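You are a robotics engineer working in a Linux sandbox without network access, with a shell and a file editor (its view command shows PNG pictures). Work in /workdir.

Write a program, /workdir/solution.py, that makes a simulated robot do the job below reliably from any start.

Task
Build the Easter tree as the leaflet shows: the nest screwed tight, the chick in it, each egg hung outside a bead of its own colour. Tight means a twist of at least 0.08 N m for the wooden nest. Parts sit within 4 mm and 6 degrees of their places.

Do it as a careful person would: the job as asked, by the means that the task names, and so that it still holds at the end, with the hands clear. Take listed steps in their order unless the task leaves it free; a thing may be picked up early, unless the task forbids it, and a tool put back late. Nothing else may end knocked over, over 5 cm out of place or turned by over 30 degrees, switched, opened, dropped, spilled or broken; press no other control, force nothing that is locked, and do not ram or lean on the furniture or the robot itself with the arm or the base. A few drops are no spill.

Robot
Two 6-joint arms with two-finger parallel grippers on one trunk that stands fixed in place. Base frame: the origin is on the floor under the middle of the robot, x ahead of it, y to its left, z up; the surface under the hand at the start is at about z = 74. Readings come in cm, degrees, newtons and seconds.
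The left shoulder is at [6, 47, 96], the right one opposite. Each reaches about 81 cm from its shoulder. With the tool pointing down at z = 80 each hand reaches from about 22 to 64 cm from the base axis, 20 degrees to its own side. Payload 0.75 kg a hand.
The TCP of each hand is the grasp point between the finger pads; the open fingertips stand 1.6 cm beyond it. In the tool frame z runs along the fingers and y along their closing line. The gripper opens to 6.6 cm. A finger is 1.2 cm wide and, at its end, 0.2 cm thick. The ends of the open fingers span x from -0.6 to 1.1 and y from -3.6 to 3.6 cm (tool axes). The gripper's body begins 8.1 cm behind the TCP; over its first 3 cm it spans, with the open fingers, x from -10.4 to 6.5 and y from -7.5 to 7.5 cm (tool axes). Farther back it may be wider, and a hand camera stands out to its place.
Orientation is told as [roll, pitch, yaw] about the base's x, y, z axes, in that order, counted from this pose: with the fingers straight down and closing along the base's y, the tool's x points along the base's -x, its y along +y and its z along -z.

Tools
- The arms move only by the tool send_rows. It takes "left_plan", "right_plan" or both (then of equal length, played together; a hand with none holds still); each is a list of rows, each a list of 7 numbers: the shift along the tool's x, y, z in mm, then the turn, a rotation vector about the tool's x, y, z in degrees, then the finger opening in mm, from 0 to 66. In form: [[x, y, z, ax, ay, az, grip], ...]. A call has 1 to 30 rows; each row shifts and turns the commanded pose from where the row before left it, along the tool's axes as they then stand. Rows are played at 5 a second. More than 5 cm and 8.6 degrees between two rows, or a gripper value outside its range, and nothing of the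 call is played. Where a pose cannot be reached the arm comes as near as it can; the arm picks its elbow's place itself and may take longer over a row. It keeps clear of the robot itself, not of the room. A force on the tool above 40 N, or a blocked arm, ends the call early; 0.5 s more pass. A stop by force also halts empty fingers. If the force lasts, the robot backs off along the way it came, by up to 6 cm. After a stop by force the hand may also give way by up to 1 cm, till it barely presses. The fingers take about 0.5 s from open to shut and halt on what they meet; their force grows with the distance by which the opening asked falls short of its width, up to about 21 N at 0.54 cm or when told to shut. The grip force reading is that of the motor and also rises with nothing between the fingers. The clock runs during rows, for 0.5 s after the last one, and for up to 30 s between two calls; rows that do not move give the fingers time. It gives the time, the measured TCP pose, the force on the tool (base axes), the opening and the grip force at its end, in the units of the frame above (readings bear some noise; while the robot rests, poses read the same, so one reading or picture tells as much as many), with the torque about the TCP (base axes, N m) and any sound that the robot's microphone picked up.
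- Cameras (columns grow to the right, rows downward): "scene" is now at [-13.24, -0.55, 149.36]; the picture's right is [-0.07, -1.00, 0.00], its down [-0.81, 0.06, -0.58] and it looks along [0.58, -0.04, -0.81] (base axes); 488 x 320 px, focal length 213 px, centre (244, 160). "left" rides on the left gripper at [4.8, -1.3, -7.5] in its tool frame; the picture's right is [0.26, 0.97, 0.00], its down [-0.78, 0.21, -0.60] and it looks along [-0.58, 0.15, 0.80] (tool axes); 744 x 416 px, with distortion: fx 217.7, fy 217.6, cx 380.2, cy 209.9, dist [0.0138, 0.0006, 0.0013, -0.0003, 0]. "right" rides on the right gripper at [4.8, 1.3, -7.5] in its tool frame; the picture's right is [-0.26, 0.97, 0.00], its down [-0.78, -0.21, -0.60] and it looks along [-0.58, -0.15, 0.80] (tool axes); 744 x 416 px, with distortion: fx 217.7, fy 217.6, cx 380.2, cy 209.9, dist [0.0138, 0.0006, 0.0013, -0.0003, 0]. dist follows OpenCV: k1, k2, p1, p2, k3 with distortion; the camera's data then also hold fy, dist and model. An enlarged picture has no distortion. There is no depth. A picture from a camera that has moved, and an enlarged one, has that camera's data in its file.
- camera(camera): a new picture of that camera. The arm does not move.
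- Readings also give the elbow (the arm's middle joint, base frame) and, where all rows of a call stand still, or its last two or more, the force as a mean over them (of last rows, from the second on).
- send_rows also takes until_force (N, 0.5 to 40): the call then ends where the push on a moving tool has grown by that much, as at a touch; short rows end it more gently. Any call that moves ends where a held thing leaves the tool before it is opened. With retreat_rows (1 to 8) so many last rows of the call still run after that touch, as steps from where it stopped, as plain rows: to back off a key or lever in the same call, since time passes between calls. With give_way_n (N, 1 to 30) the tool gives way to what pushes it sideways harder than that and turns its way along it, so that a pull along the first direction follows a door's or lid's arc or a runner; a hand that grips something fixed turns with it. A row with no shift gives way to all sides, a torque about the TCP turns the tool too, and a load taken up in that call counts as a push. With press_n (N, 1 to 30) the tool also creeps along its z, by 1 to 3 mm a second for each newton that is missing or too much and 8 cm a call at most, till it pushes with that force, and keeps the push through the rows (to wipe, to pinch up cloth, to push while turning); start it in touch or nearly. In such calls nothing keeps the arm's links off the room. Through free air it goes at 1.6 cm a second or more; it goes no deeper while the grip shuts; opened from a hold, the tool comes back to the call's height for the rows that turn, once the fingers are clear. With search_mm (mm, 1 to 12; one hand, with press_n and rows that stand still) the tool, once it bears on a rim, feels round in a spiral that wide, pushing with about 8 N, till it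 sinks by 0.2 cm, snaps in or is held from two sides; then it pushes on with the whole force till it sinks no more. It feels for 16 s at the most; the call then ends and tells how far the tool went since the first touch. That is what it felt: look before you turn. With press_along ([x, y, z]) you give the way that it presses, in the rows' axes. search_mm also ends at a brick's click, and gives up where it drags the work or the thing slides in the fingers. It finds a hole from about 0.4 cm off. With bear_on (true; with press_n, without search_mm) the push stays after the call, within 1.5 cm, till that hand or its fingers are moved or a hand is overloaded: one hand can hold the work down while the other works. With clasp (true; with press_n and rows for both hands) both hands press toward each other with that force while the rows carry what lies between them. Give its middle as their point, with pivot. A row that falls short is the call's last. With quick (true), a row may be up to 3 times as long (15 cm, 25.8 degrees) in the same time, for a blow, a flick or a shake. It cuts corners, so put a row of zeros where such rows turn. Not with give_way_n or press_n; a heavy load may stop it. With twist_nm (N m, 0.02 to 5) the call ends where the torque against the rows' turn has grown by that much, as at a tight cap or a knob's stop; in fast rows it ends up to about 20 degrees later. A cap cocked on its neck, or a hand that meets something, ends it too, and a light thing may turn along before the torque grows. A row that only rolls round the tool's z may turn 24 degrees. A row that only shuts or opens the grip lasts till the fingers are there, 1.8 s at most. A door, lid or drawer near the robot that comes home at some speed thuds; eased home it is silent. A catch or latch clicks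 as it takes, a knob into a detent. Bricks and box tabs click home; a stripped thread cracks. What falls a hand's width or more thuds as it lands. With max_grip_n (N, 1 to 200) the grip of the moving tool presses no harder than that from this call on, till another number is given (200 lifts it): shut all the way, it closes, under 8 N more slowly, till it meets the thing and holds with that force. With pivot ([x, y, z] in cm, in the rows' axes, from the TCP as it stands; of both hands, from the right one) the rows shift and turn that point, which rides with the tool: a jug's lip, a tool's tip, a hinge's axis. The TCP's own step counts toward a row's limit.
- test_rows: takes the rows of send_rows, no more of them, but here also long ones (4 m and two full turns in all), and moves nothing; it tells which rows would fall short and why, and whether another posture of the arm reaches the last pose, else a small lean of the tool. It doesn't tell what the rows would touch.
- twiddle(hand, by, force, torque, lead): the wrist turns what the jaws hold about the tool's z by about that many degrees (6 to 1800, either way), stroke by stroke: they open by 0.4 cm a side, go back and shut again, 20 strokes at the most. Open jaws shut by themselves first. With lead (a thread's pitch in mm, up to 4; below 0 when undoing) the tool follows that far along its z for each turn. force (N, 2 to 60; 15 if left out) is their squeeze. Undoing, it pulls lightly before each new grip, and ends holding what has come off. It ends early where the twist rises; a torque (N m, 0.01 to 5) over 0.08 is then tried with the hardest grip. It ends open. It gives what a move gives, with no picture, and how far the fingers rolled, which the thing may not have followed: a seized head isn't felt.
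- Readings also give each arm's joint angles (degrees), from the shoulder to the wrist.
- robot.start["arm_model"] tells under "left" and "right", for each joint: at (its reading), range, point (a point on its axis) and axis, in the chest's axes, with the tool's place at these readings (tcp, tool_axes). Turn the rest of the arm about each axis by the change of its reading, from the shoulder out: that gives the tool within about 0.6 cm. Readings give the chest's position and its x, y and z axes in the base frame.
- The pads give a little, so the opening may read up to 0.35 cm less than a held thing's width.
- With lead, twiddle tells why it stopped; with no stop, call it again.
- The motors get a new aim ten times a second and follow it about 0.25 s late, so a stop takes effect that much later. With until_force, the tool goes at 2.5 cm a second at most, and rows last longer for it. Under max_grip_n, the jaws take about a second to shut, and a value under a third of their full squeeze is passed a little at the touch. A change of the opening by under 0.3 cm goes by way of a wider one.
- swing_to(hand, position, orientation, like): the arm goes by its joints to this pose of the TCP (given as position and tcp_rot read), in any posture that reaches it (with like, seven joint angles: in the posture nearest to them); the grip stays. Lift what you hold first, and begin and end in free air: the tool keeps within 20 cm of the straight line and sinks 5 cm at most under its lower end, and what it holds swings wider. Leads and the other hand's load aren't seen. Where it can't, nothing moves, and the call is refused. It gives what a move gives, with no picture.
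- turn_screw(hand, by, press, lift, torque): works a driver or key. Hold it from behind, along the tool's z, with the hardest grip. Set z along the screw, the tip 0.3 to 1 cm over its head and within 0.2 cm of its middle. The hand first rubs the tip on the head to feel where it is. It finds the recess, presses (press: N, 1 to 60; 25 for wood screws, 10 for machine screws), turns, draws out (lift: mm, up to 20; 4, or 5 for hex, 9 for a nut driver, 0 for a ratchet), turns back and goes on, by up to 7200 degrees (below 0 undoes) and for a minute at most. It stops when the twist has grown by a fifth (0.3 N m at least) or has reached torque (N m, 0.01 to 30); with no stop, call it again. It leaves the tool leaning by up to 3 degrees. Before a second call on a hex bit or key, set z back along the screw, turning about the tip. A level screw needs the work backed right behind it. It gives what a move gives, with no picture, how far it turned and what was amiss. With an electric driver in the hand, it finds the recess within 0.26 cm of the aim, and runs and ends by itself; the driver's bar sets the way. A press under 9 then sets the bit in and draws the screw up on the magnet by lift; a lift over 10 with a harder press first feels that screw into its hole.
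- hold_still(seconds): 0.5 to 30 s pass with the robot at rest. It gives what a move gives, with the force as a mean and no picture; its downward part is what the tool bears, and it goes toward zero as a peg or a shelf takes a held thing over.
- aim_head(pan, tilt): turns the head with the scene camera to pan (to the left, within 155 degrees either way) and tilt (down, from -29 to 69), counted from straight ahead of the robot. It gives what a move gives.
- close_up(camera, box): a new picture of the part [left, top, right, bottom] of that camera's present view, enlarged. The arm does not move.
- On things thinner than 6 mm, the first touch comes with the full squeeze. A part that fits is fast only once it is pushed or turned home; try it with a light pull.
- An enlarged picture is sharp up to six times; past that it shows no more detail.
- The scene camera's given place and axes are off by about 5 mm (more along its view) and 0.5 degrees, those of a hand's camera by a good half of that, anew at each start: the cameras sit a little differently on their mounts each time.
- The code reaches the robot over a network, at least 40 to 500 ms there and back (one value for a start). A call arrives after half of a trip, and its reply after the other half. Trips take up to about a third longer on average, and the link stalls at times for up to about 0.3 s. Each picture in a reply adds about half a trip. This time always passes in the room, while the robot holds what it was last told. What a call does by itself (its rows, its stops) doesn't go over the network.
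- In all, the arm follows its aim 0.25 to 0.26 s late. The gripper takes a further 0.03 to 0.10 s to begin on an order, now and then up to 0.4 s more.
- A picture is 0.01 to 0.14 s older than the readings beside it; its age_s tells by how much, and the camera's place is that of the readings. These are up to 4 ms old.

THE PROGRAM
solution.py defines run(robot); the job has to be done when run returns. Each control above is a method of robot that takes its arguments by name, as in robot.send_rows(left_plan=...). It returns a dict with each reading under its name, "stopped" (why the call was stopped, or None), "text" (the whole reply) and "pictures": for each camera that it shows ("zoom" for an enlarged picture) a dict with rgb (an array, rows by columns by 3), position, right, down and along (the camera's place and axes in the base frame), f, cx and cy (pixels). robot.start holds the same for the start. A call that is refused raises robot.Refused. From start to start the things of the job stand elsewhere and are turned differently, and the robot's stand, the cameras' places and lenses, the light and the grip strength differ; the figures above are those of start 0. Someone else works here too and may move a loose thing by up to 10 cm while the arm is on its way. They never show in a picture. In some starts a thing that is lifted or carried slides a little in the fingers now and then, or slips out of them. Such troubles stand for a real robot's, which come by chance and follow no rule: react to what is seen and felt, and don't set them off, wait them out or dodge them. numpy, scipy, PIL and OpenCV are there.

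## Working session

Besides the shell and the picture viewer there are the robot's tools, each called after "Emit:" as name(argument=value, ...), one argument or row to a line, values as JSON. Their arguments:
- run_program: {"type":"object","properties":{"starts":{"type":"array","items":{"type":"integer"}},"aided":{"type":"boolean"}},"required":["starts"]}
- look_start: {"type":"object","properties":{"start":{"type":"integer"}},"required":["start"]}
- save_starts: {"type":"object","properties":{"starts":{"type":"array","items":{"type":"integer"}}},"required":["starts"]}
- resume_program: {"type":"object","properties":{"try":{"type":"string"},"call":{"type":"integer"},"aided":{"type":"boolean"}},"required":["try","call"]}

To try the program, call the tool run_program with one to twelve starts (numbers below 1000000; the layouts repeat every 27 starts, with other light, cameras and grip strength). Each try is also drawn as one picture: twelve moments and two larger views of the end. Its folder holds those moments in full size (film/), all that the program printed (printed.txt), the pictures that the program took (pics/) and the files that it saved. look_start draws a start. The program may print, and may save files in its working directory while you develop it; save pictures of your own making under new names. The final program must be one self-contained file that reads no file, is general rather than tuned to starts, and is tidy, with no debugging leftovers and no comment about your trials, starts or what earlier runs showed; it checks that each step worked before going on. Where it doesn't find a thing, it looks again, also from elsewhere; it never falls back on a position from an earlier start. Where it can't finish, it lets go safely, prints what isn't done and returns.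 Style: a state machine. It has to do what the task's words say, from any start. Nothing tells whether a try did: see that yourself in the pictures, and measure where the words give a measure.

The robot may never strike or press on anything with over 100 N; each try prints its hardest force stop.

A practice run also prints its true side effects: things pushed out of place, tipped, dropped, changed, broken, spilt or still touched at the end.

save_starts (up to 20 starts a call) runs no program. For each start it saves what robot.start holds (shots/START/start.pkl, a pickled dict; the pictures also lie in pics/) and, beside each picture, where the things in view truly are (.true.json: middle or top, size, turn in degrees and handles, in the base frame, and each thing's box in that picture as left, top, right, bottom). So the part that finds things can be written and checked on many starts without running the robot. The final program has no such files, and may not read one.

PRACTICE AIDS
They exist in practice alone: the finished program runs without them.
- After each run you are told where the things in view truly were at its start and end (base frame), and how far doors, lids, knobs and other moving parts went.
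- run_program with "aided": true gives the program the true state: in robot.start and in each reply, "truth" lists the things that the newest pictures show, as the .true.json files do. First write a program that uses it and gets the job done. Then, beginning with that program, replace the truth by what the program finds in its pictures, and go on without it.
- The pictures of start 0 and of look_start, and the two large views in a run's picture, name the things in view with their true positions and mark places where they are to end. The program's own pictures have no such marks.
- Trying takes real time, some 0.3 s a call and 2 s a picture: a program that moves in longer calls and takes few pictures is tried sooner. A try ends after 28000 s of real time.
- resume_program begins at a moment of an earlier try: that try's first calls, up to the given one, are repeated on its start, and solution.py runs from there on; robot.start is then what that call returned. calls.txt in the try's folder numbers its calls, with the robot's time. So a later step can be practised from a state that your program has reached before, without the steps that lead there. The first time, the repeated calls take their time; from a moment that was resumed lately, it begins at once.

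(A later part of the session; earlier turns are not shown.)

```bash
cd /workdir; cat src/00_head.py src/10_shapes.py src/15_parts.py
```

```text
"""Builds the Easter tree of the leaflet. Lengths are in cm, angles in degrees."""
import contextlib
import copy
import functools
import itertools

import cv2
import numpy as np
from numpy.linalg import inv
from scipy.sparse.csgraph import dijkstra
from scipy.spatial import cKDTree
from scipy.spatial.transform import Rotation

# ---------------------------------------------------------------- geometry

UP = np.array([0.0, 0.0, 1.0])


def unit(v):
    v = np.asarray(v, float)
    return v / np.maximum(norm(v), 1e-12)[..., None]


def norm(v):
    return np.sqrt(np.einsum("...i,...i", v, v))


def wrap(angle, period=360.0):
    return (angle + period / 2) % period - period / 2


def heading(v):
    return np.degrees(np.arctan2(v[1], v[0]))


def level(angle):
    """Horizontal unit vector(s) of a heading."""
    a = np.radians(angle)
    return np.stack([np.cos(a), np.sin(a), 0 * a], -1)


def shift(x, y, z):
    T = np.eye(4)
    T[:3, 3] = x, y, z
    return T


def turn(x, y, z):
    """Pose of a rotation vector."""
    T = np.eye(4)
    T[:3, :3] = cv2.Rodrigues(np.radians([float(x), float(y), float(z)]))[0]
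    return T


def motion(x):
    """Pose of three shifts and a rotation vector."""
    T = turn(*x[3:6])
    T[:3, 3] = x[:3]
    return T


def apply(T, points):
    return np.asarray(points, float) @ T[:3, :3].T + T[:3, 3]


def rotvec(T):
    return Rotation.from_matrix(T[:3, :3]).as_rotvec(degrees=True)


def nudged(T, x):
    """T shifted along and turned about the outer axes, round its own origin."""
    out = turn(*x[3:6]) @ T
    out[:3, 3] = T[:3, 3] + x[:3]
    return out


def offset(A, B):
    """The nudge that takes pose A to pose B."""
    return np.r_[B[:3, 3] - A[:3, 3], rotvec(B[:3, :3] @ A[:3, :3].T)]


def slid(T, x):
    """T shifted along the outer x and y axes and turned about the upright one."""
    return nudged(T, np.r_[x[:2], 0, 0, 0, x[2]])


def raised(T, height):
    return shift(0, 0, height) @ T


def angle_between(a, b):
    return np.degrees(np.arccos(np.clip(np.sum(unit(a) * unit(b), -1), -1, 1)))


def tilt_of(T):
    return angle_between(T[:3, 2], UP)


def frame(origin, z, y):
    """Pose with the given z axis, and its y axis as near to y as can be."""
    T = shift(*origin)
    T[:3, 2] = unit(z)
    T[:3, 0] = unit(np.cross(y, z))
    T[:3, 1] = np.cross(T[:3, 2], T[:3, 0])
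    return T


def spaced(a, b, step):
    """Points at the middles of equal pieces of the line from a to b."""
    a, b = np.asarray(a, float), np.asarray(b, float)
    n = max(1, int(round(norm(b - a) / step)))
    return a + np.outer((np.arange(n) + 0.5) / n, b - a)


def thinned(points, gap):
    """Those of the points that keep a gap from the ones kept before them."""
    keep = np.ones(len(points), bool)
    for k, near in enumerate(cKDTree(points).query_ball_point(points, gap)):
        if keep[k]:
            keep[near], keep[k] = False, True
    return points[keep]


def grid(*axes):
    return np.array(list(itertools.product(*axes)), float)


# ---------------------------------------------------------------- shapes
# A solid gives its signed distance, its sharp edges and the outline of its round
# sides from an eye. Edges are rows of a point and a tangent; a tangent of double
# length marks an edge that is known to be lighter on its left.

NO_EDGES = np.zeros((0, 6))


def line_edge(a, b, step):
    points = spaced(a, b, step)
    return np.c_[points, np.tile(unit(np.subtract(b, a)), (len(points), 1))]


def circle_edge(radius, z, step):
    angles = np.linspace(0, 360, max(8, int(2 * np.pi * radius / step)), endpoint=False)
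    return np.c_[radius * level(angles) + z * UP, level(angles + 90)]


class Box:
    def __init__(self, low, high):
        self.low, self.high = np.array(low, float), np.array(high, float)

    def distance(self, p):
        d = np.maximum(self.low - p, p - self.high)
        return norm(np.maximum(d, 0)) + np.minimum(d.max(-1), 0)

    def creases(self, step):
        corners = list(itertools.product(*zip(self.low, self.high)))
        return np.vstack([line_edge(a, b, step) for a, b in itertools.combinations(corners, 2)
                          if np.count_nonzero(np.subtract(a, b)) == 1])

    def outline(self, eye, step):
        return NO_EDGES


def square(width, bottom, top):
    return Box((-width / 2, -width / 2, bottom), (width / 2, width / 2, top))


class Wedge:
    """A box that narrows along z; each section is (z, low x, high x, low y, high y)."""

    def __init__(self, sections):
        self.sections = np.array(sections, float)
        self.corners = np.array([[(x0, y0, z), (x0, y1, z), (x1, y1, z), (x1, y0, z)]
                                 for z, x0, x1, y0, y1 in sections])

    def distance(self, p):
        heights = self.sections[:, 0]
        x0, x1, y0, y1 = (np.interp(p[..., 2], heights, column) for column in self.sections.T[1:])
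        x, y, z = np.moveaxis(p, -1, 0)
        return np.max([x0 - x, x - x1, y0 - y, y - y1, heights[0] - z, z - heights[-1]], 0)

    def creases(self, step):
        root, tip = self.corners[-2:]
        lines = list(zip(root, tip)) + list(zip(tip, np.roll(tip, 1, 0)))
        return np.vstack([line_edge(a, b, step) for a, b in lines])

    def outline(self, eye, step):
        return NO_EDGES


class Lathe:
    """Turned about an upright axis; the profile is (radius, z) from the bottom up."""

    def __init__(self, profile, rims=(0, -1), at=(0, 0)):
        self.profile, self.rims, self.at = np.array(profile, float), rims, np.array([*at, 0.0])

    def distance(self, p):
        radii, heights = self.profile.T
        side = norm(p[..., :2] - self.at[:2]) - np.interp(p[..., 2], heights, radii)
        end = np.maximum(heights[0] - p[..., 2], p[..., 2] - heights[-1])
        return np.where((side > 0) & (end > 0), np.hypot(side, end), np.maximum(side, end))

    def creases(self, step):
        rims = [circle_edge(*self.profile[i], step) for i in self.rims]
        return np.vstack([NO_EDGES] + rims) + np.r_[self.at, 0, 0, 0]

    def outline(self, eye, step):
        eye = eye - self.at
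        edges = [NO_EDGES]
        for (r0, z0), (r1, z1) in zip(self.profile, self.profile[1:]):
            cosine = (r0 + (r1 - r0) / (z1 - z0) * (eye[2] - z0)) / max(norm(eye[:2]), 1e-6)
            if abs(cosine) < 1:
                spread = np.degrees(np.arccos(cosine))
                for way in level(heading(eye) + np.array([-spread, spread])):
                    edges.append(line_edge(r0 * way + z0 * UP, r1 * way + z1 * UP, step))
        return np.vstack(edges) + np.r_[self.at, 0, 0, 0]


def cylinder(radius, bottom, top, **options):
    return Lathe([(radius, bottom), (radius, top)], **options)


class Ball:
    """An ellipsoid; with a taper it narrows toward the top like an egg, and bands run round it."""

    def __init__(self, centre, radii, taper=0.0, bands=()):
        self.centre, self.radii, self.taper = np.array(centre, float), np.ones(3) * radii, taper
        self.bands = np.array(bands)

    def distance(self, p):
        q = (p - self.centre) / self.radii
        q[..., :2] /= 1 - self.taper * np.clip(q[..., 2:], -1, 1)
        return (norm(q) - 1) * self.radii.min()

    def creases(self, step):
        z = (self.bands - self.centre[2]) / self.radii[2]
        radii = self.radii[0] * np.sqrt(1 - z * z) * (1 - self.taper * z)
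        return np.vstack([NO_EDGES] + [circle_edge(radius, height, 1.5 * step) * np.repeat([1, way], 3)
                                       for radius, height, way in zip(radii, self.bands, itertools.cycle((2, -2)))])

    def outline(self, eye, step):
        e = (eye - self.centre) / self.radii
        d = max(norm(e), 1.01)
        n = max(8, int(2 * np.pi * self.radii.mean() / step))
        circle = np.sqrt(1 - d ** -2) * level(np.arange(n) * 360 / n) + UP / d
        q = apply(frame((0, 0, 0), e, (0.3, 0.9, 0.01)), circle)
        q[:, :2] *= 1 - self.taper * q[:, 2:]
        points = q * self.radii + self.centre
        return np.c_[points, unit(np.roll(points, 1, 0) - np.roll(points, -1, 0))]


class Rod:
    def __init__(self, a, b, radius):
        self.a, self.b, self.radius = np.array(a, float), np.array(b, float), radius

    def distance(self, p):
        way = self.b - self.a
        share = np.clip((p - self.a) @ way / (way @ way), 0, 1)
        return norm(p - self.a - share[..., None] * way) - self.radius

    def creases(self, step):
        return NO_EDGES

    def spine(self, step):
        return line_edge(self.a, self.b, step)

    def outline(self, eye, step):
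        spine = self.spine(step)
        side = self.radius * unit(np.cross(spine[:, 3:], spine[:, :3] - eye))
        side = np.c_[side, 0 * side]
        return np.vstack([spine + side, spine - side])


class Hoop(Rod):
    """A wire ring in the y-z plane."""

    def __init__(self, height, span, radius):
        super().__init__(height * UP, height * UP, radius)
        self.span = span

    def distance(self, p):
        q = p - self.a
        return np.hypot(norm(q[..., 1:]) - self.span, q[..., 0]) - self.radius

    def spine(self, step):
        return circle_edge(self.span, 0, step)[:, [2, 0, 1, 5, 3, 4]] + np.r_[self.a, 0, 0, 0]


class Shape:
    """Solids joined, less some hollows."""

    SIGHT = np.array([0, 0.12, 0.25, 0.45, 0.7, 1.0, 1.4, 1.9, 2.6, 3.4, 4.4, 5.6, 7.0])

    def __init__(self, solids, hollows=(), step=0.25):
        self.solids, self.hollows, self.step = solids, hollows, step
        self.corners = [s.creases(step) for s in solids]
        creases = np.vstack(self.corners + [s.creases(step) for s in hollows])
        self.creases = creases[np.abs(self.distance(creases[:, :3])) < 0.03]

    def distance(self, p):
        d = np.min([s.distance(p) for s in self.solids], 0)
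        for hollow in self.hollows:
            d = np.maximum(d, -hollow.distance(p))
        return d

    def edges(self, eye):
        """The edges that show from the eye."""
        edges = np.vstack([self.creases] + [s.outline(eye, self.step) for s in self.solids])
        points = edges[:, None, :3]
        sight = self.distance(points + self.SIGHT[:, None] * unit(eye - points))
        return edges[(sight[:, 0] < 0.05) & (sight[:, 1:].min(1) > -0.015)]

    def hulls(self, eye):
        """For each bulky solid, points whose convex hull covers it as seen from the eye."""
        return [np.vstack([corners, solid.outline(eye, self.step)])[:, :3]
                for solid, corners in zip(self.solids, self.corners) if not isinstance(solid, Hoop)]

    def lattice(self, step):
        """Points that fill the box round the shape."""
        points = np.vstack([self.edges(100 * eye + 1)[:, :3] for eye in np.vstack([np.eye(3), -np.eye(3)])])
        middle, counts = (points.min(0) + points.max(0)) / 2, np.ceil(np.ptp(points, axis=0) / 2 / step)
        return middle + step * np.stack(np.meshgrid(*(np.arange(-n, n + 1) for n in counts)), -1).reshape(-1, 3)

    def core(self):
        """Some points well inside."""
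        points = self.lattice(0.2)
        return thinned(points[self.distance(points) < -0.17], 0.7)

    def skin(self):
        """Points all over the surface."""
        points = self.lattice(self.step)
        points = points[np.abs(self.distance(points)) < self.step] + 1e-3
        for _ in range(2):
            slope = np.stack([self.distance(points + e) - self.distance(points - e) for e in 1e-4 * np.eye(3)], 1)
            points = points - self.distance(points)[:, None] * unit(slope)
        return thinned(np.vstack([self.creases[:, :3], points]), 2 * self.step)

    def cover(self, slack):
        """Rows of centre and radius of balls that hold the shape and stand out by the slack at most."""
        centres = self.lattice(max(slack / 2, 0.2))
        radii = slack - self.distance(centres)
        centres, radii = centres[radii > slack], radii[radii > slack]
        holds = np.array([norm(self.skin - centre) < radius for centre, radius in zip(centres, radii)])
        balls = []
        while holds.any():
            best = holds.sum(1).argmax()
            balls.append([*centres[best], radii[best]])
            holds = holds[:, ~holds[best]]
        return np.array(balls)


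class Thing:
    def __init__(self, shape, pose):
        self.shape, self.pose = shape, pose


# ---------------------------------------------------------------- the kit and the hand

TABLE, MAT_TOP = 74.0, 74.6
MAT_HALF = np.array([16.5, 39.0])
PEG, TRUNK_RADIUS, HUB = 1.4, 1.6, 1.2
RING_HEIGHT, ROD_HEIGHT = 5.07, 0.6
RACK_HOLES = [(x, -18 - 5.4 * k) for x in (3.5, 11.5) for k in range(4)]

MAT = Shape([Box((*-MAT_HALF, -0.001), (*MAT_HALF, 0))], step=1.0)
RACKS = Shape([Box((x - 1.9, -36.2, 0), (x + 1.9, -16, 1.3)) for x in (3.5, 11.5)],
              [cylinder(1.3, 0, 1.3, rims=(1,), at=hole) for hole in RACK_HOLES], step=0.7)
RACK_BLOCKS = Shape(RACKS.solids, step=0.15)
LEAFLET = Shape([Box((0, -21, 0), (0.001, 21, 29.7))], step=1.0)
BASE = Shape([Lathe([(7, 0), (7.04, 1.7), (6.54, 2.2)], rims=(0, 1, 2)), square(PEG, 2.2, 3.76)])


def trunk_shape(shoulder, top, *stud):
    return Shape([cylinder(TRUNK_RADIUS, 0.03, shoulder - 0.03), square(PEG, shoulder - 0.03, top - 0.04), *stud],
                 [square(1.5, 0.03, 1.8)], step=0.16)


def branch_shape(half):
    solids = [cylinder(TRUNK_RADIUS, 0.04, HUB - 0.04)]
    for way in (1, -1):
        knee, tip = (way * (half - 2.05), 0, ROD_HEIGHT), (way * (half - 0.35), 0, 1.85)
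        solids += [Rod((way * 1.5, 0, ROD_HEIGHT), knee, 0.3), Rod(knee, tip, 0.3), Ball(tip, 0.3),
                   Ball((way * (half - 3.22), 0, ROD_HEIGHT), 0.55)]
    return Shape(solids, [square(1.46, 0.04, HUB - 0.04)])


NEST = Shape([Lathe([(1.25, 0), (1.72, 0.65), (2.03, 1.25), (2.1, 1.8), (2.03, 2.38)])],
             [cylinder(1.6, 1.3, 2.38, rims=(1,))], step=0.2)
CHICK = Shape([Ball((0, 0, 1.1), (1.4, 1.4, 1.5)), Ball((0.17, 0, 3.28), 1.03),
               Ball((-0.11, 1.35, 1.55), (0.78, 0.25, 0.53)), Ball((-0.11, -1.35, 1.55), (0.78, 0.25, 0.53)),
               Ball((1.25, 0, 3.2), (0.4, 0.2, 0.2)), cylinder(0.95, 0, 0.01, rims=(0,))],
              [square(6, -1, 0)], step=0.16)
EGG = Shape([Ball((0, 0, 2.03), (1.5, 1.5, 2.05), taper=0.09, bands=(1.25, 1.6, 2.26, 2.59)),
             Hoop(RING_HEIGHT, 1.04, 0.09)], step=0.16)

FINGER = [(-8.1, -2.3, 2.3, 0.5, 2.9), (-5.2, -3.0, 2.8, 0.6, 2.7),
          (-1.5, -1.28, 1.42, 0.31, 1.6), (1.61, -0.19, 0.835, 0.0, 0.06)]
HAND = Shape([Box((-3.4, -7.5, -10.8), (2.5, 7.5, -8.1)), Box((-11.2, -2.4, -14), (-6, 2.4, -9.3)),
              Box((-7, -1.5, -13.3), (-3, 1.5, -10.5)), cylinder(3.5, -21, -10.5),
              Rod((2, 0, -8.8), (4.6, 0, -8.2), 1.0), Rod((5.4, -1.45, -8), (5.4, 1.45, -8), 1.15)], step=0.4)
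PLATFORM = Box((-24, -60.5, 0), (18, 60.5, 83.3))
SURROUNDINGS = Shape([Box((-20, -61, -1), (45, -60, 50)), Box((44, -61, -1), (45, 60, 50)),
                      Box((36, -60, -1), (45, -35, 16)), Box((-16, 56, -1), (14, 75, 2)),
                      Box((14, 56, -1), (30, 75, 28))], step=0.8)


@functools.lru_cache(64)
def fingers_shape(opening, sections=4):
    """Both fingers from their roots up to a section; only the last piece has edges."""
    half = opening / 2
    return Shape([Wedge([(z, x0, x1, half + y0, half + y1) for z, x0, x1, y0, y1 in FINGER[:sections]]),
                  Wedge([(z, x0, x1, -half - y1, -half - y0) for z, x0, x1, y0, y1 in FINGER[:sections]])], step=0.1)


class Grasp:
    """A way to hold a part: the tool's pose in the part's frame, the width held and a cost."""

    def __init__(self, point, width, azimuth, pitch, depth, cost=0.0, spare=1.2, aside=0.28):
        approach = apply(turn(*pitch * level(azimuth)), -UP)
        self.tool = frame(point, approach, level(azimuth)) @ shift(-aside, 0, -depth)
        self.point, self.width, self.pitch, self.cost = np.array(point, float), width, pitch, cost
        self.opening, self.firm = width + spare, True


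class Kind:
    """A sort of part. Its heart is the middle of its body; it looks the same after a turn by
    its period; each rest is a tilt in which it can lie, with the heart's height. Each hold is
    a point, the width there, azimuths, pitches, the place along the fingers and a cost."""

    def __init__(self, name, shape, colour, heart, period, rests, holds, rise=0.0):
        self.name, self.shape, self.colour, self.period, self.rise = name, shape, colour, period, rise
        self.heart, self.rests, self.holds = heart * UP, [(0, heart), *rests], holds

    def resting(self, rest, yaw):
        tilt, height = rest
        return shift(0, 0, height) @ turn(0, 0, yaw) @ turn(0, tilt, 0) @ shift(*-self.heart)

    def balls(self):
        return self.shape.cover(0.35)

    def grasps(self):
        grasps = [Grasp(point, width, azimuth, pitch, *rest) for point, width, azimuths, pitches, *rest
                  in self.holds for azimuth in azimuths for pitch in pitches]
        return [grasp for grasp in grasps
                if HAND.distance(apply(inv(grasp.tool), self.shape.skin[::3])).min() > 0.5 and
                fingers_shape(grasp.opening).distance(apply(inv(grasp.tool), self.shape.skin)).min() > 0.2]


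ROUND, SQUARE = range(0, 360, 15), range(0, 360, 90)


def up_to(pitch):
    return range(-pitch, pitch + 1, 15)


def sideways(skew):
    return [side + angle for side in (90, 270) for angle in up_to(skew)]


class Trunk(Kind):
    def __init__(self, name, shoulder, top, *stud):
        holds = [(min(shoulder - 1.2, 3.6) * UP, 3.2, ROUND, up_to(120), 0.8, 0.2)]
        if not stud:
            holds.append(((shoulder + 1.4) * UP, PEG, SQUARE, up_to(60), 0.9))
        super().__init__(name, trunk_shape(shoulder, top, *stud), "wood", shoulder / 2, 90, [(90, 1.6)], holds)
        self.rise, self.top = shoulder, self.shape.creases[:, 2].max()


class Branch(Kind):
    def __init__(self, name, half):
        across = sideways(30)
        super().__init__(name, branch_shape(half), "green", HUB / 2, 180, [],
                         [(0.7 * UP, 3.2, across, [0], 1.1), (0.7 * UP, 3.2, across, [-15, 15], 1.25, 0.1),
                          (0.7 * UP, 3.2, across, [-30, 30], 1.35, 0.3)])
        self.rise, self.half = HUB, half


class Egg(Kind):
    def __init__(self, colour):
        super().__init__(colour + " egg", EGG, colour, 2.0, 180, [(94, 1.5)],
                         [(1.75 * UP, 3.0, ROUND, up_to(135), 0.85),
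                          (1.85 * UP, 3.0, ROUND, up_to(120), 1.25, 1.5, 0.8)])


FOOT = Kind("base", BASE, "green", 1.0, 90, [], [(3.2 * UP, PEG, SQUARE, up_to(30), 1.15)], rise=2.2)
LONG_TRUNK, SHORT_TRUNK = Trunk("long trunk piece", 6.5, 9.3), Trunk("short trunk piece", 3.4, 6.2)
STUDDED_TRUNK = Trunk("studded trunk piece", 3.4, 4.55, cylinder(0.28, 4.5, 5.4, rims=(1,)))
BRANCHES = {"pink": Branch("longest branch", 13.85), "blue": Branch("long branch", 11.85),
            "yellow": Branch("short branch", 9.45), "purple": Branch("shortest branch", 7.45)}
BOWL = Kind("nest", NEST, "wood", 1.2, 360, [(180, 1.2)],
            [(1.75 * UP, 4.2, ROUND, [0], 0.6, 0.0, 1.2, 0.0), (1.75 * UP, 4.2, ROUND, up_to(60), 0.85, 0.1)], rise=1.42)
BIRD = Kind("chick", CHICK, "yellow", 2.0, 360, [(102, 1.2)],
            [((0.17, 0, 3.28), 2.06, sideways(45), up_to(105), 0.9)])
EGGS = {colour: Egg(colour) for colour in BRANCHES}
```

```bash
cd /workdir; cat src/20_vision.py src/30_arm.py
```

```text
# ---------------------------------------------------------------- pictures and edge fitting

# log(red / green) and log(blue / green) under white light
COLOURS = {"mat": (-0.14, 0.16), "wood": (0.18, -0.31), "grey": (0.02, -0.06), "green": (-0.5, -0.58),
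           "pink": (0.38, 0.05), "blue": (-0.31, 0.28), "yellow": (0.17, -0.85), "purple": (0.28, 0.46)}


class View:
    """A pinhole picture, the pose of its camera and the pixels that are not to be used."""

    def __init__(self, picture):
        self.rgb = np.asarray(picture["rgb"])
        self.f = picture["f"]
        self.centre = np.array([picture["cx"], picture["cy"]]) - 0.5
        self.size = np.array(self.rgb.shape[1::-1])
        self.pose = frame(picture["position"], picture["along"], picture["down"])
        self.hidden = np.zeros(self.rgb.shape[:2], bool)
        self.smooth = cv2.GaussianBlur(self.rgb.astype(np.float32), (0, 0), 0.8)
        self.tone = np.log(self.smooth + 40)
        self._responses = {}

    def pixels(self, points):
        """Pixels of points that are given in the camera's frame."""
        return self.f * points[..., :2] / np.maximum(points[..., 2:], 1e-3) + self.centre

    def project(self, points):
        return self.pixels(apply(inv(self.pose), points))

    def scale(self, point):
        """Pixels to the cm at a point."""
        return self.f / max(apply(inv(self.pose), point)[2], 4)

    def rays(self, pixels):
        flat = (np.asarray(pixels, float) - self.centre) / self.f
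        return unit(flat @ self.pose[:3, :2].T + self.pose[:3, 2])

    def on_plane(self, pixels, z):
        rays = self.rays(pixels)
        return self.pose[:3, 3] + rays * (z - self.pose[2, 3]) / rays[..., 2:]

    def lookup(self, image, pixels):
        at = np.clip(np.round(pixels), 0, self.size - 1).astype(int)
        return image[at[..., 1], at[..., 0]]

    def shows(self, pixels, border=3):
        inside = np.all((pixels >= border) & (pixels < self.size - 1 - border), -1)
        return inside & ~self.lookup(self.hidden, pixels)

    def labels(self):
        """The nearest of the known colours for each pixel, once the camera's cast is taken out."""
        logs = np.log(self.smooth + 6)
        chroma = logs[..., ::2] - logs[..., 1:2]
        known = cKDTree(list(COLOURS.values()))
        sample, cast = chroma[::6, ::6].reshape(-1, 2), np.zeros(2)
        for _ in range(3):
            nearest = known.query(sample - cast)[1]
            if np.mean(nearest < 2) > 0.1:
                cast = np.median((sample - known.data[nearest])[nearest < 2], 0)
        return np.argmin([np.hypot(chroma[..., 0] - a, chroma[..., 1] - b)
                          for a, b in (known.data + cast).astype(np.float32)], 0).astype(np.uint8)

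    def coloured(self, name):
        glare = name == "wood" and self.smooth[..., 0] > 205
        return (self.labels == list(COLOURS).index(name)) | glare

    def silhouette(self, things, border=0):
        """The pixels that some things cover."""
        mask = np.zeros(self.hidden.shape, np.uint8)
        for thing in things:
            T = inv(self.pose) @ thing.pose
            for outline in thing.shape.hulls(inv(T)[:3, 3]):
                points = apply(T, outline)
                if points[:, 2].max() > 1:
                    pixels = np.clip(self.pixels(points[points[:, 2] > 0.3]), -2e4, 2e4)
                    cv2.fillConvexPoly(mask, cv2.convexHull(np.round(pixels).astype(np.int32)), 1)
        return cv2.dilate(mask, np.ones((2 * border + 1,) * 2)) > 0

    def behind(self, things, border=2):
        """The same view without what some things cover."""
        view = copy.copy(self)
        view.hidden, view._responses = self.hidden | self.silhouette(things, border), {}
        return view

    def trace(self, shape, T):
        """The edges of a shape at T in the camera's frame, their pixels and their normals in the picture."""
        edges = shape.edges(inv(T)[:3, 3])
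        pixels = self.pixels(apply(T, edges[:, :3]))
        along = unit(self.pixels(apply(T, edges[:, :3] + 0.01 * edges[:, 3:])) - pixels)
        keep = self.shows(pixels)
        return edges[keep], pixels[keep], along[keep] @ [[0, -1], [1, 0]]

    def find_edges(self, pixels, normals, lighter, reach):
        """For each pixel: how far along its normal the likeliest edge lies, and how clear it is."""
        steps = np.arange(-np.ceil(reach) - 4, np.ceil(reach) + 5, dtype=np.float32)
        line = pixels[:, None].astype(np.float32) + steps[:, None] * normals[:, None].astype(np.float32)
        aside = 1.3 * (normals @ [[0, 1], [-1, 0]])[:, None].astype(np.float32)
        left, middle, right = (cv2.remap(self.tone, line + k * aside, None, cv2.INTER_LINEAR,
                                         borderMode=cv2.BORDER_REPLICATE) for k in (-1, 0, 1))
        mean = (left + middle + right) / 3
        across = norm(mean[:, 2:] - mean[:, :-2]) / 2
        along = norm(right - left)[:, 4:-4] / 2.6
        before, peak, after = across[:, 2:-4], across[:, 3:-3], across[:, 4:-2]
        sharp = np.maximum(peak - np.minimum(across[:, :-6], across[:, 6:]), 0)
        clear = sharp ** 2 / (sharp ** 2 + 0.022 ** 2)
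        clear *= (peak >= before) & (peak > after) & (along < 0.5 * peak + 0.005)
        clear *= ~lighter[:, None] | ((mean[:, 5:-3] - mean[:, 3:-5]).sum(2) > 0)
        merit = clear * peak ** 0.25 * np.exp(-1.2 * (steps[4:-4] / reach) ** 2)
        best = np.arange(len(pixels)), merit.argmax(1)
        bend = np.minimum(before[best] - 2 * peak[best] + after[best], -1e-6)
        fine = np.clip((before[best] - after[best]) / (2 * bend), -0.5, 0.5)
        return steps[4:-4][best[1]] + fine, clear[best]

    def match(self, shape, T, reach, narrowing):
        """Points on a shape's edges, the pixels where they seem to be, the normals there,
        how clear that is and how many pixels wide the search was."""
        edges, pixels, normals = self.trace(shape, T)
        points = edges[:, :3]
        if not len(edges):
            return points, pixels, normals, np.zeros(0), np.zeros(0)
        width = max(narrowing * max(reach * self.scale(apply(self.pose @ T, points.mean(0))), 4), 2)
        away, clear = self.find_edges(pixels, normals, norm(edges[:, 3:]) > 1.5, width)
        return points, pixels + away[:, None] * normals, normals, clear, np.full(len(edges), width)

    def contours(self):
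        """How clear an edge there is at each pixel, and twice its direction."""
        gx, gy = (cv2.Sobel(self.tone, cv2.CV_32F, k, 1 - k, scale=0.125) for k in (1, 0))
        xx, xy, yy = (cv2.GaussianBlur((a * b).sum(2), (0, 0), 0.8) for a, b in ((gx, gx), (gx, gy), (gy, gy)))
        strength = np.sqrt(np.hypot(xx - yy, 2 * xy))
        strength = np.maximum(strength - 0.8 * cv2.GaussianBlur(np.minimum(strength, 0.03), (0, 0), 4), 0)
        return strength ** 2 / (strength ** 2 + 0.025 ** 2), np.arctan2(2 * xy, xx - yy)

    def clutter(self, thing):
        """The length of the edges that run through a thing and are not its own."""
        own = np.zeros(self.hidden.shape, np.uint8)
        pixels = np.round(self.trace(thing.shape, inv(self.pose) @ thing.pose)[1]).astype(int)
        own[pixels[:, 1], pixels[:, 0]] = 1
        scale = self.f / norm(thing.pose[:3, 3] - self.pose[:3, 3])
        plain = self.silhouette([thing]) & ~self.hidden & (cv2.dilate(own, np.ones((int(scale / 5) + 5,) * 2)) == 0)
        return np.sum(self.contours[0][plain] > 0.5) / 3 / scale

    def responses(self, cell):
        """For eight directions, how clear an edge there is in or beside each cell of pixels."""
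        if cell not in self._responses:
            clear, direction = self.contours
            maps = []
            for k in range(8):
                agree = np.clip(2 * np.cos(direction - k * np.pi / 4) - 0.85, 0, 1) * ~self.hidden
                wide = cv2.dilate((clear * agree).astype(np.float32), np.ones((cell | 1,) * 2))
                wide = cv2.GaussianBlur(wide[::cell, ::cell], (0, 0), 0.55)
                maps.append(wide - 0.5 * cv2.GaussianBlur(wide, (0, 0), 5))
            self._responses[cell] = np.array(maps)
        return self._responses[cell]

    def agreement(self, pixels, normals, cell):
        """How well edges (along the last axis but one) agree with the picture, about 0 to 1."""
        maps = self.responses(cell)
        bins = np.round(np.arctan2(normals[..., 1], normals[..., 0]) * 8 / np.pi).astype(int) % 8
        at = np.round(pixels / cell).astype(int)
        near = np.clip(at, 0, np.array(maps.shape[:0:-1]) - 1)
        return (maps[bins, near[..., 1], near[..., 0]] * np.all(at == near, -1)).mean(-1)

    def slide(self, shape, T, shifts, cell):
        """The agreement of a shape at the pose T (base frame) for each of some shifts."""
        T = inv(self.pose) @ T
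        edges, _, normals = self.trace(shape, T)
        if len(edges) < 12:
            return np.zeros(len(shifts))
        some = slice(None, None, len(edges) // 100 + 1)
        moved = self.pixels(apply(T, edges[some, :3]) + (shifts @ self.pose[:3, :3])[:, None])
        return self.agreement(moved, normals[some], cell)


class Fit:
    """Finds the numbers x that lay shapes onto the edges in pictures.

    scene(x) lists (view, shape, pose of the shape in the camera's frame); spread is how far
    each number is expected to lie from zero; reach is how far off the edges may be at first.
    """

    NOISE = 2.5

    def __init__(self, scene, spread, reach, start=None):
        prior = np.diag(np.asarray(spread, float) ** -2)
        self.x = np.zeros(len(spread)) if start is None else start
        self.information = 0 * prior
        for narrowing in 0.65 ** np.arange(12):
            matches = [view.match(shape, T, reach, narrowing) for view, shape, T in scene(self.x)]
            clear, widths = (np.concatenate([match[k] for match in matches]) for k in (3, 4))
            self.support, self.shares, self.count = 0.0, [0.0] * len(matches), len(clear)
            if self.count < 6:
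                return

            def misses(x):
                return np.concatenate([np.sum((view.pixels(apply(T, points)) - found) * normals, 1)
                                       for (view, _, T), (points, found, normals, *_) in zip(scene(x), matches)])

            miss, step = misses(self.x), np.zeros(len(spread))
            slopes = np.stack([(misses(self.x + 1e-3 * e) - miss) / 1e-3 for e in np.eye(len(spread))], 1)
            for scale in (0.7, 0.5, 0.35, 0.35):
                weight = clear / (1 + ((miss + slopes @ step) / (scale * widths + 0.4)) ** 2) ** 2
                weighted = slopes.T * weight / np.maximum(self.NOISE, widths) ** 2
                self.information = weighted @ slopes
                step = -np.linalg.solve(self.information + prior, weighted @ miss + prior @ self.x)
            self.x = self.x + step
            hits = clear * np.exp(-0.5 * ((miss + slopes @ step) / 1.2) ** 2)
            ends = np.cumsum([len(match[3]) for match in matches])
            self.shares = [some.sum() / max(len(some), 10) for some in np.split(hits, ends[:-1])]
            self.support = hits.mean()
            if widths.max() <= 2:
                return

    @classmethod
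    def best(cls, scene, spread, reach, enough=0.7):
        """A fit from zero or, where that has not enough support, the best from some likely starts."""
        fits = [cls(scene, spread, reach)]
        for seed in range(3):
            if fits[-1].support < enough and fits[0].count:
                fits.append(cls(scene, spread, reach / 2, cls._likely_start(scene, np.asarray(spread), reach, seed)))
        return max(fits, key=lambda fit: (fit.support - 0.2) * fit.count)

    @staticmethod
    def _likely_start(scene, spread, reach, seed):
        """Of many random x, bred for a few rounds, the one whose edges agree best with the pictures."""
        scenes = [scene(x) for x in np.vstack([0 * spread, np.diag(0.01 * spread)])]
        traces = []
        for k, (view, shape, T) in enumerate(scenes[0]):
            edges, pixels, normals = (values[::5] for values in view.trace(shape, T))
            if len(edges):
                slopes = [100 * (view.pixels(apply(moved[k][2], edges[:, :3])) - pixels) for moved in scenes[1:]]
                cell = int(np.clip(reach / 2 * view.scale(apply(view.pose @ T, edges[:, :3].mean(0))), 3, 7))
                traces.append((view, pixels, normals, np.array(slopes), cell))
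        random = np.random.default_rng(seed)
        trials = np.zeros((1, len(spread)))
        for scatter, kept in ((0.7 + 0.4 * seed, 60), (0.4, 30), (0.2, 10), (0.1, 1)):
            trials = np.repeat(trials, 1200 // len(trials), 0)
            trials += random.normal(0, scatter, trials.shape) * random.random((len(trials), 1)) ** 0.3
            score = sum(len(pixels) * view.agreement(pixels + np.tensordot(trials, slopes, 1), normals, cell)
                        for view, pixels, normals, slopes, cell in traces) - 0.05 * norm(trials) ** 2
            trials = trials[np.argsort(-score)[:kept]]
        return trials[0] * spread


def close_up(robot, camera, whole, points=None, border=1.0):
    """The part of a camera's whole view that holds some points and a border round them."""
    low, high = np.zeros(2), whole.size
    if points is not None:
        pixels = np.clip(whole.project(points), 0, whole.size)
        scale = whole.f / max(apply(inv(whole.pose), points)[:, 2].mean(), 4)
        margin, sharp = border * scale, scale / 45
        share = np.clip(((np.ptp(pixels, axis=0) + 2 * margin) / whole.size).max(), max(1 / 6, sharp), 1)
        middle = (pixels.min(0) + pixels.max(0)) / 2
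        low = np.clip(middle - share * whole.size / 2, 0, (1 - share) * whole.size)
        high = low + share * whole.size
    reply = robot.close_up(camera=camera, box=[int(round(x)) for x in (*low, *high)])
    view = View(reply["pictures"]["zoom"])
    view.pose = whole.pose
    return view


def panorama(robot, whole, points, camera="scene", f=1000.0):
    """The part of a camera's whole view that holds some points, stitched from close-ups.
    Each is exposed for itself, so a picture of the whole evens them out and fills in burnt-out colours."""
    zoom = min(f / whole.f, 6)
    pixels = whole.project(points)
    tile = np.ceil(whole.size / zoom).astype(int)
    low = np.clip(pixels.min(0), 0, whole.size - tile).astype(int)
    high = np.clip(pixels.max(0), low + tile, whole.size).astype(int)
    size = tuple(int(n) for n in (high - low) * zoom)
    centre = (whole.centre + 0.5 - low) * zoom - 0.5

    def laid(view, image):
        scale = zoom * whole.f / view.f
        return cv2.warpAffine(image.astype(np.float32), np.c_[scale * np.eye(2), centre - scale * view.centre],
                              size, flags=cv2.INTER_CUBIC)

    view = close_up(robot, camera, whole)
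    rough = laid(view, view.rgb)
    total, weights = 1e-4 * rough, 1e-4
    counts = np.ceil((high - low - 6) / (tile - 6)).astype(int)
    for corner in itertools.product(*(np.linspace(*span).astype(int) for span in zip(low, high - tile, counts))):
        reply = robot.close_up(camera=camera, box=[int(x) for x in (*corner, *(corner + tile))])
        view = View(reply["pictures"]["zoom"])
        across, down = (np.clip(np.minimum(np.arange(n), np.arange(n)[::-1]) - 2, 0, 20) for n in view.size)
        weight = np.maximum(laid(view, np.outer(down, across)), 0)[..., None]
        image = laid(view, view.rgb)
        burnt, lit = np.clip((image - 240) / 10, 0, 1), weight * (image < 240)
        image *= (lit * rough).sum((0, 1)) / np.maximum((lit * image).sum((0, 1)), 1)
        total, weights = total + weight * (image + burnt * np.maximum(rough - image, 0)), weights + weight
    return View({"rgb": np.clip(total / weights + 0.5, 0, 255).astype(np.uint8), "f": zoom * whole.f,
                 "cx": centre[0] + 0.5, "cy": centre[1] + 0.5, "position": whole.pose[:3, 3],
                 "along": whole.pose[:3, 2], "down": whole.pose[:3, 1]})


# ---------------------------------------------------------------- one arm


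class Setback(Exception):
    """A step did not work; the job goes on from a new look."""


def spin(axis, angles):
    """Rotation matrices about the y or z axis."""
    c, s = np.cos(np.radians(angles)), np.sin(np.radians(angles))
    i, j, k = (2, 0, 1) if axis == "y" else (0, 1, 2)
    R = np.zeros(np.shape(angles) + (3, 3))
    R[..., i, i], R[..., j, j], R[..., i, j], R[..., j, i], R[..., k, k] = c, c, -s, s, 1
    return R


class Arm:
    """Kinematics, calibration and motion of an arm with soft joints."""

    UPPER, FORE, TOOL, CRANK = 30.585, 30.0, 20.0, 11.227
    LIMITS = np.array([[-80, 110], [-60, 69.5], [30, 160], [-125, 125], [16, 120], [-168, 168]])
    SAG = np.array([0, 0.6, 0.41, 0.73, 0.48, 0])
    STICK = np.array([0.08, 0.09, 0.1, 0.09, 0.19, 0.2])
    STICK_PER_LOAD = np.array([0, 0.36, 0.3, 0.17, 0.12, 0])
    PLAY = np.array([0.17, 0.17, 0.2, 0.3, 0.3, 0.3])

    def __init__(self, robot, side):
        self.robot, self.side = robot, side
        self.sign = 1 if side == "right" else -1
        start = robot.start
        self.shoulder = np.round(np.add(start["chest position"], start["arm_model"][side]["point"][1]), 1)
        self.errors, self.slack, self.sights = np.zeros(14), np.eye(4), 0
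        self.error_spread = np.diag(np.array([0.6] * 3 + [0.3] * 3 + [2.0] * 6 + [0.3] * 2) ** 2)
        self.read(start)
        self.eye = View(start["pictures"][side])
        self.mount = inv(self.chain(self.q)[1]) @ self.eye.pose
        self.opening = min(self.width, 6.6)
        self.aim = self.q - self.SAG * self.load(self.q)
        self.rest = np.array([-12, -24, 108, 0, 96, 0.0])

    def read(self, reply):
        T = shift(*reply[self.side + "_position"])
        angles = reply[self.side + "_tcp_rot"]
        T[:3, :3] = Rotation.from_euler("xyz", angles, degrees=True).as_matrix() * [-1, 1, -1]
        self.q = self.solve(T)
        self.width = reply[self.side + "_grip_width"]
        self.force = np.array(reply[self.side + "_contact_force"])
        self.twist = -T[:3, 2] @ reply[self.side + "_torque"]

    # kinematics

    def chain(self, q):
        """Elbow and tool pose of the ideal arm."""
        q = np.moveaxis(np.asarray(q, float), -1, 0)
        waist = spin("z", self.sign * q[0])
        elbow = self.shoulder + self.UPPER * (waist @ spin("y", q[1] + self.CRANK))[..., 2]
        fore = waist @ spin("y", q[1] + q[2])
        R = fore @ spin("z", self.sign * q[3]) @ spin("y", q[4]) @ spin("z", self.sign * q[5])
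        T = np.zeros(R.shape[:-2] + (4, 4))
        T[..., :3, :3], T[..., 3, 3] = R, 1
        T[..., :3, 3] = elbow + self.FORE * fore[..., 2] + self.TOOL * R[..., 2]
        return elbow, T

    def solve(self, T):
        """Joint angles of the ideal arm; stretched straight where the pose is too far."""
        x, y, z = np.moveaxis(T[..., :3, 3] - self.TOOL * T[..., :3, 2] - self.shoulder, -1, 0)
        a, b = self.UPPER, self.FORE
        bend = np.arccos(np.clip((x * x + y * y + z * z - a * a - b * b) / (2 * a * b), -1, 1))
        upper = np.arctan2(np.hypot(x, y), z) - np.arctan2(b * np.sin(bend), a + b * np.cos(bend))
        waist, upper, bend = np.degrees([np.arctan2(y, x), upper, bend])
        W = np.swapaxes(spin("z", waist) @ spin("y", upper + bend), -1, -2) @ T[..., :3, :3]
        roll, pitch, twist = np.degrees([np.arctan2(W[..., 1, 2], W[..., 0, 2]),
                                         np.arccos(np.clip(W[..., 2, 2], -1, 1)),
                                         np.arctan2(W[..., 2, 1], -W[..., 2, 0])])
        return np.stack([self.sign * waist, upper - self.CRANK, bend + self.CRANK,
                         self.sign * roll, pitch, self.sign * twist], -1)

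    def corrections(self, errors):
        stand = shift(*self.shoulder) @ motion(errors[:6]) @ shift(*-self.shoulder)
        return self.slack @ stand, errors[6:12], turn(*errors[12:], 0)

    def tool_at(self, q, errors=None):
        stand, zero, flange = self.corrections(self.errors if errors is None else errors)
        return stand @ self.chain(q + zero)[1] @ flange

    def joints_for(self, T):
        stand, zero, flange = self.corrections(self.errors)
        return self.solve(inv(stand) @ T @ inv(flange)) - zero

    def room(self, q):
        """How far the joints are from the limits that keep the arm handy."""
        return np.minimum(q - self.LIMITS[:, 0], self.LIMITS[:, 1] - q).min(-1)

    @property
    def tool(self):
        return self.tool_at(self.q)

    def calibrate(self, seen, information):
        """Learns from a picture that shows where the tool truly is."""
        self.slack, self.sights = np.eye(4), self.sights + 1
        slopes = np.stack([offset(self.tool, self.tool_at(self.q, self.errors + 0.01 * e)) / 0.01
                           for e in np.eye(len(self.errors))], 1)
        noise = np.linalg.inv(information + 1e-4 * np.eye(6)) + np.diag(self.PLAY ** 2)
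        spread = self.error_spread
        gain = spread @ slopes.T @ np.linalg.inv(slopes @ spread @ slopes.T + noise)
        self.errors = self.errors + gain @ offset(self.tool, seen)
        self.error_spread = spread - gain @ slopes @ spread
        self.pin(seen)

    def pin(self, seen):
        """Takes the tool to be where it was seen, for the moves nearby."""
        self.slack = seen @ inv(self.tool) @ self.slack

    # motion

    def load(self, q):
        """The weight that each joint bears, in its own measure."""
        heights = self.chain(np.vstack([q, q + 0.01 * np.eye(6)]))[1][:, 2, 2]
        hand = (heights[0] - heights[1:]) / np.radians(0.01)
        upper, fore = np.sin(np.radians([q[1] + self.CRANK, q[1] + q[2]]))
        return np.array([0, 1.4 * upper + fore + 0.2 * hand[1], fore + 0.2 * hand[2], hand[3], hand[4], 0])

    def stick(self, load):
        return self.STICK + self.STICK_PER_LOAD * np.abs(load)

    def send(self, rows, touching=False, **options):
        """Plays rows and keeps track of the commanded pose, which no reading tells."""
        for first in range(0, len(rows), 30):
            plan = [[float(x) for x in (*row, 10 * self.opening)] for row in rows[first:first + 30]]
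            reply = self.robot.send_rows(**{self.side + "_plan": plan}, **options)
            self.read(reply)
            if reply["stopped"] or "out of reach" in reply["text"]:
                self.aim = self.q - self.SAG * self.load(self.q)
            if reply["stopped"]:
                if not touching:
                    raise Setback(f"the {self.side} arm was stopped: {reply['stopped']}")
                return reply
        if not touching:
            load = self.load(self.q)
            rest, band = self.q - self.SAG * load, self.stick(load)
            self.aim = np.clip(self.aim, rest - band, rest + band)
        return reply

    def follow(self, path, pace, wait=0, touching=False, **options):
        """Goes through joint angles at so many cm a row, aiming off for sag and friction."""
        corners = np.vstack([self.q, path])
        dense = np.vstack([corners[:1]] + [np.linspace(a, b, int(np.abs(b - a).max()) + 2)[1:]
                                           for a, b in zip(corners, corners[1:])])
        poses = self.chain(dense)[1]
        turns = Rotation.from_matrix(poses[1:, :3, :3] @ np.swapaxes(poses[:-1, :3, :3], 1, 2)).magnitude()
        effort = np.max([norm(np.diff(poses[:, :3, 3], axis=0)) / pace,
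                         np.degrees(turns) / min(7.0, 5 * pace), np.abs(np.diff(dense, axis=0)).max(1) / 10], 0)
        progress = np.r_[0, np.cumsum(effort + 1e-9)]
        ramp = 2 if pace < 2 else 4
        count = int(progress[-1] + ramp - 0.1)
        strides = np.minimum(np.minimum(np.arange(count), np.arange(count)[::-1]) + 0.9, ramp)
        stations = np.cumsum(strides) / strides.sum() * progress[-1]
        last = self.q
        lag = self.aim + self.SAG * self.load(last) - last
        rows = []
        for q in np.stack([np.interp(stations, progress, column) for column in dense.T], 1):
            load = self.load(q)
            band = self.stick(load)
            lag = np.clip(np.clip(lag, -band, band) + 10 * band * (q - last), -band, band)
            aim = q - self.SAG * load + lag
            for part in self.in_rows(self.aim, aim):
                rows.append(np.r_[10 * part[:3, 3], rotvec(part)])
            last, self.aim = q, aim
        self.send(rows + [np.zeros(6)] * wait, touching, **options)
        short = offset(self.chain(self.q)[1], poses[-1])
        if norm(short[:3]) > 0.8 and not touching: log('   short', short, self.q, self.q - dense[-1], self.force)
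        if not touching and (norm(short[:3]) > 2 or norm(short[3:]) > 6):
            raise Setback(f"the {self.side} arm fell short")

    def in_rows(self, a, b):
        step = inv(self.chain(a)[1]) @ self.chain(b)[1]
        if norm(step[:3, 3]) < 4.9 and norm(rotvec(step)) < 8.5:
            return [step]
        return self.in_rows(a, (a + b) / 2) + self.in_rows((a + b) / 2, b)

    def line(self, *poses):
        """Joint angles along straight lines through tool poses."""
        stations = []
        for a, b in zip(poses, poses[1:]):
            way = offset(a, b)
            count = int(max(norm(way[:3]), norm(way[3:]) / 4)) + 1
            stations += [nudged(a, way * (k + 1) / count) for k in range(count)]
        return self.joints_for(np.array(stations))

    def glide(self, *poses, pace=1.5, **options):
        path = self.line(self.tool, *poses)
        if self.room(path).min() < min(-6, self.room(self.q) - 1):
            raise Setback(f"the {self.side} arm does not reach")
        return self.follow(path, pace, **options)

    def settle(self, T, point=(0, 0, 1), within=0.08):
        """Glides to a pose and corrects till a point of the tool frame is in place."""
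        for _ in range(4):
            self.glide(T, wait=1)
            if norm(apply(self.tool, point) - apply(T, point)) < within and norm(offset(self.tool, T)[3:]) < 0.7:
                break

    def roll(self, to, stride=20, **options):
        """Turns the last joint alone."""
        by = to - self.aim[5]
        count = int(abs(by) / stride) + 1
        self.aim = np.r_[self.aim[:5], to]
        return self.send([[0, 0, 0, 0, 0, self.sign * by / count]] * count + [np.zeros(6)], touching=True, **options)

    def relax(self):
        """Takes the command back to where the tool is, so that it pushes on nothing."""
        aim = self.q - self.SAG * self.load(self.q)
        rows = [np.r_[10 * part[:3, 3], rotvec(part)] for part in self.in_rows(self.aim, aim)]
        self.aim = aim
        self.send(rows, touching=True)

    def grip(self, opening, force=200, **options):
        self.opening = float(np.clip(opening, 0, 6.6))
        return self.send([np.zeros(6)], touching=True, max_grip_n=force, **options)

    # pictures

    def camera(self):
        self.eye.pose = self.tool @ self.mount
        return self.eye

    def fingers(self):
        return [Thing(fingers_shape(self.width, sections), self.tool) for sections in (2, 3, 4)]

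    def body(self):
        elbow, tool = self.chain(self.q)[0], self.tool
        forearm = Shape([Rod(elbow, apply(tool, -self.TOOL * UP), 5)], step=2)
        return [*self.fingers(), Thing(HAND, tool), Thing(forearm, np.eye(4))]

    def picture(self, points=None, border=1.0):
        """A picture of the hand's camera, enlarged on some points, without the fingers."""
        view = close_up(self.robot, self.side, self.camera(), points, border)
        return view.behind(self.fingers(), int(view.f / 150) + 2)

    def calibrate_camera(self):
        """Finds how the camera sits on its mount from where it sees the fingertips."""
        shots = []
        for opening in (6.6, 2.0, 4.2):
            self.grip(opening)
            self.send([np.zeros(6)])
            tips = apply(self.tool, grid([0], (-4.5, 4.5), (-1, 2)))
            shots.append((close_up(self.robot, self.side, self.camera(), tips), fingers_shape(self.width)))
        fit = Fit.best(lambda x: [(*shot, inv(nudged(self.mount, x))) for shot in shots],
                       [0.25, 0.25, 0.35, 0.35, 0.35, 0.35], 0.35)
        if fit.support < 0.45:
            raise Setback(f"the {self.side} camera does not show the fingers")
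        self.mount = nudged(self.mount, fit.x)
```

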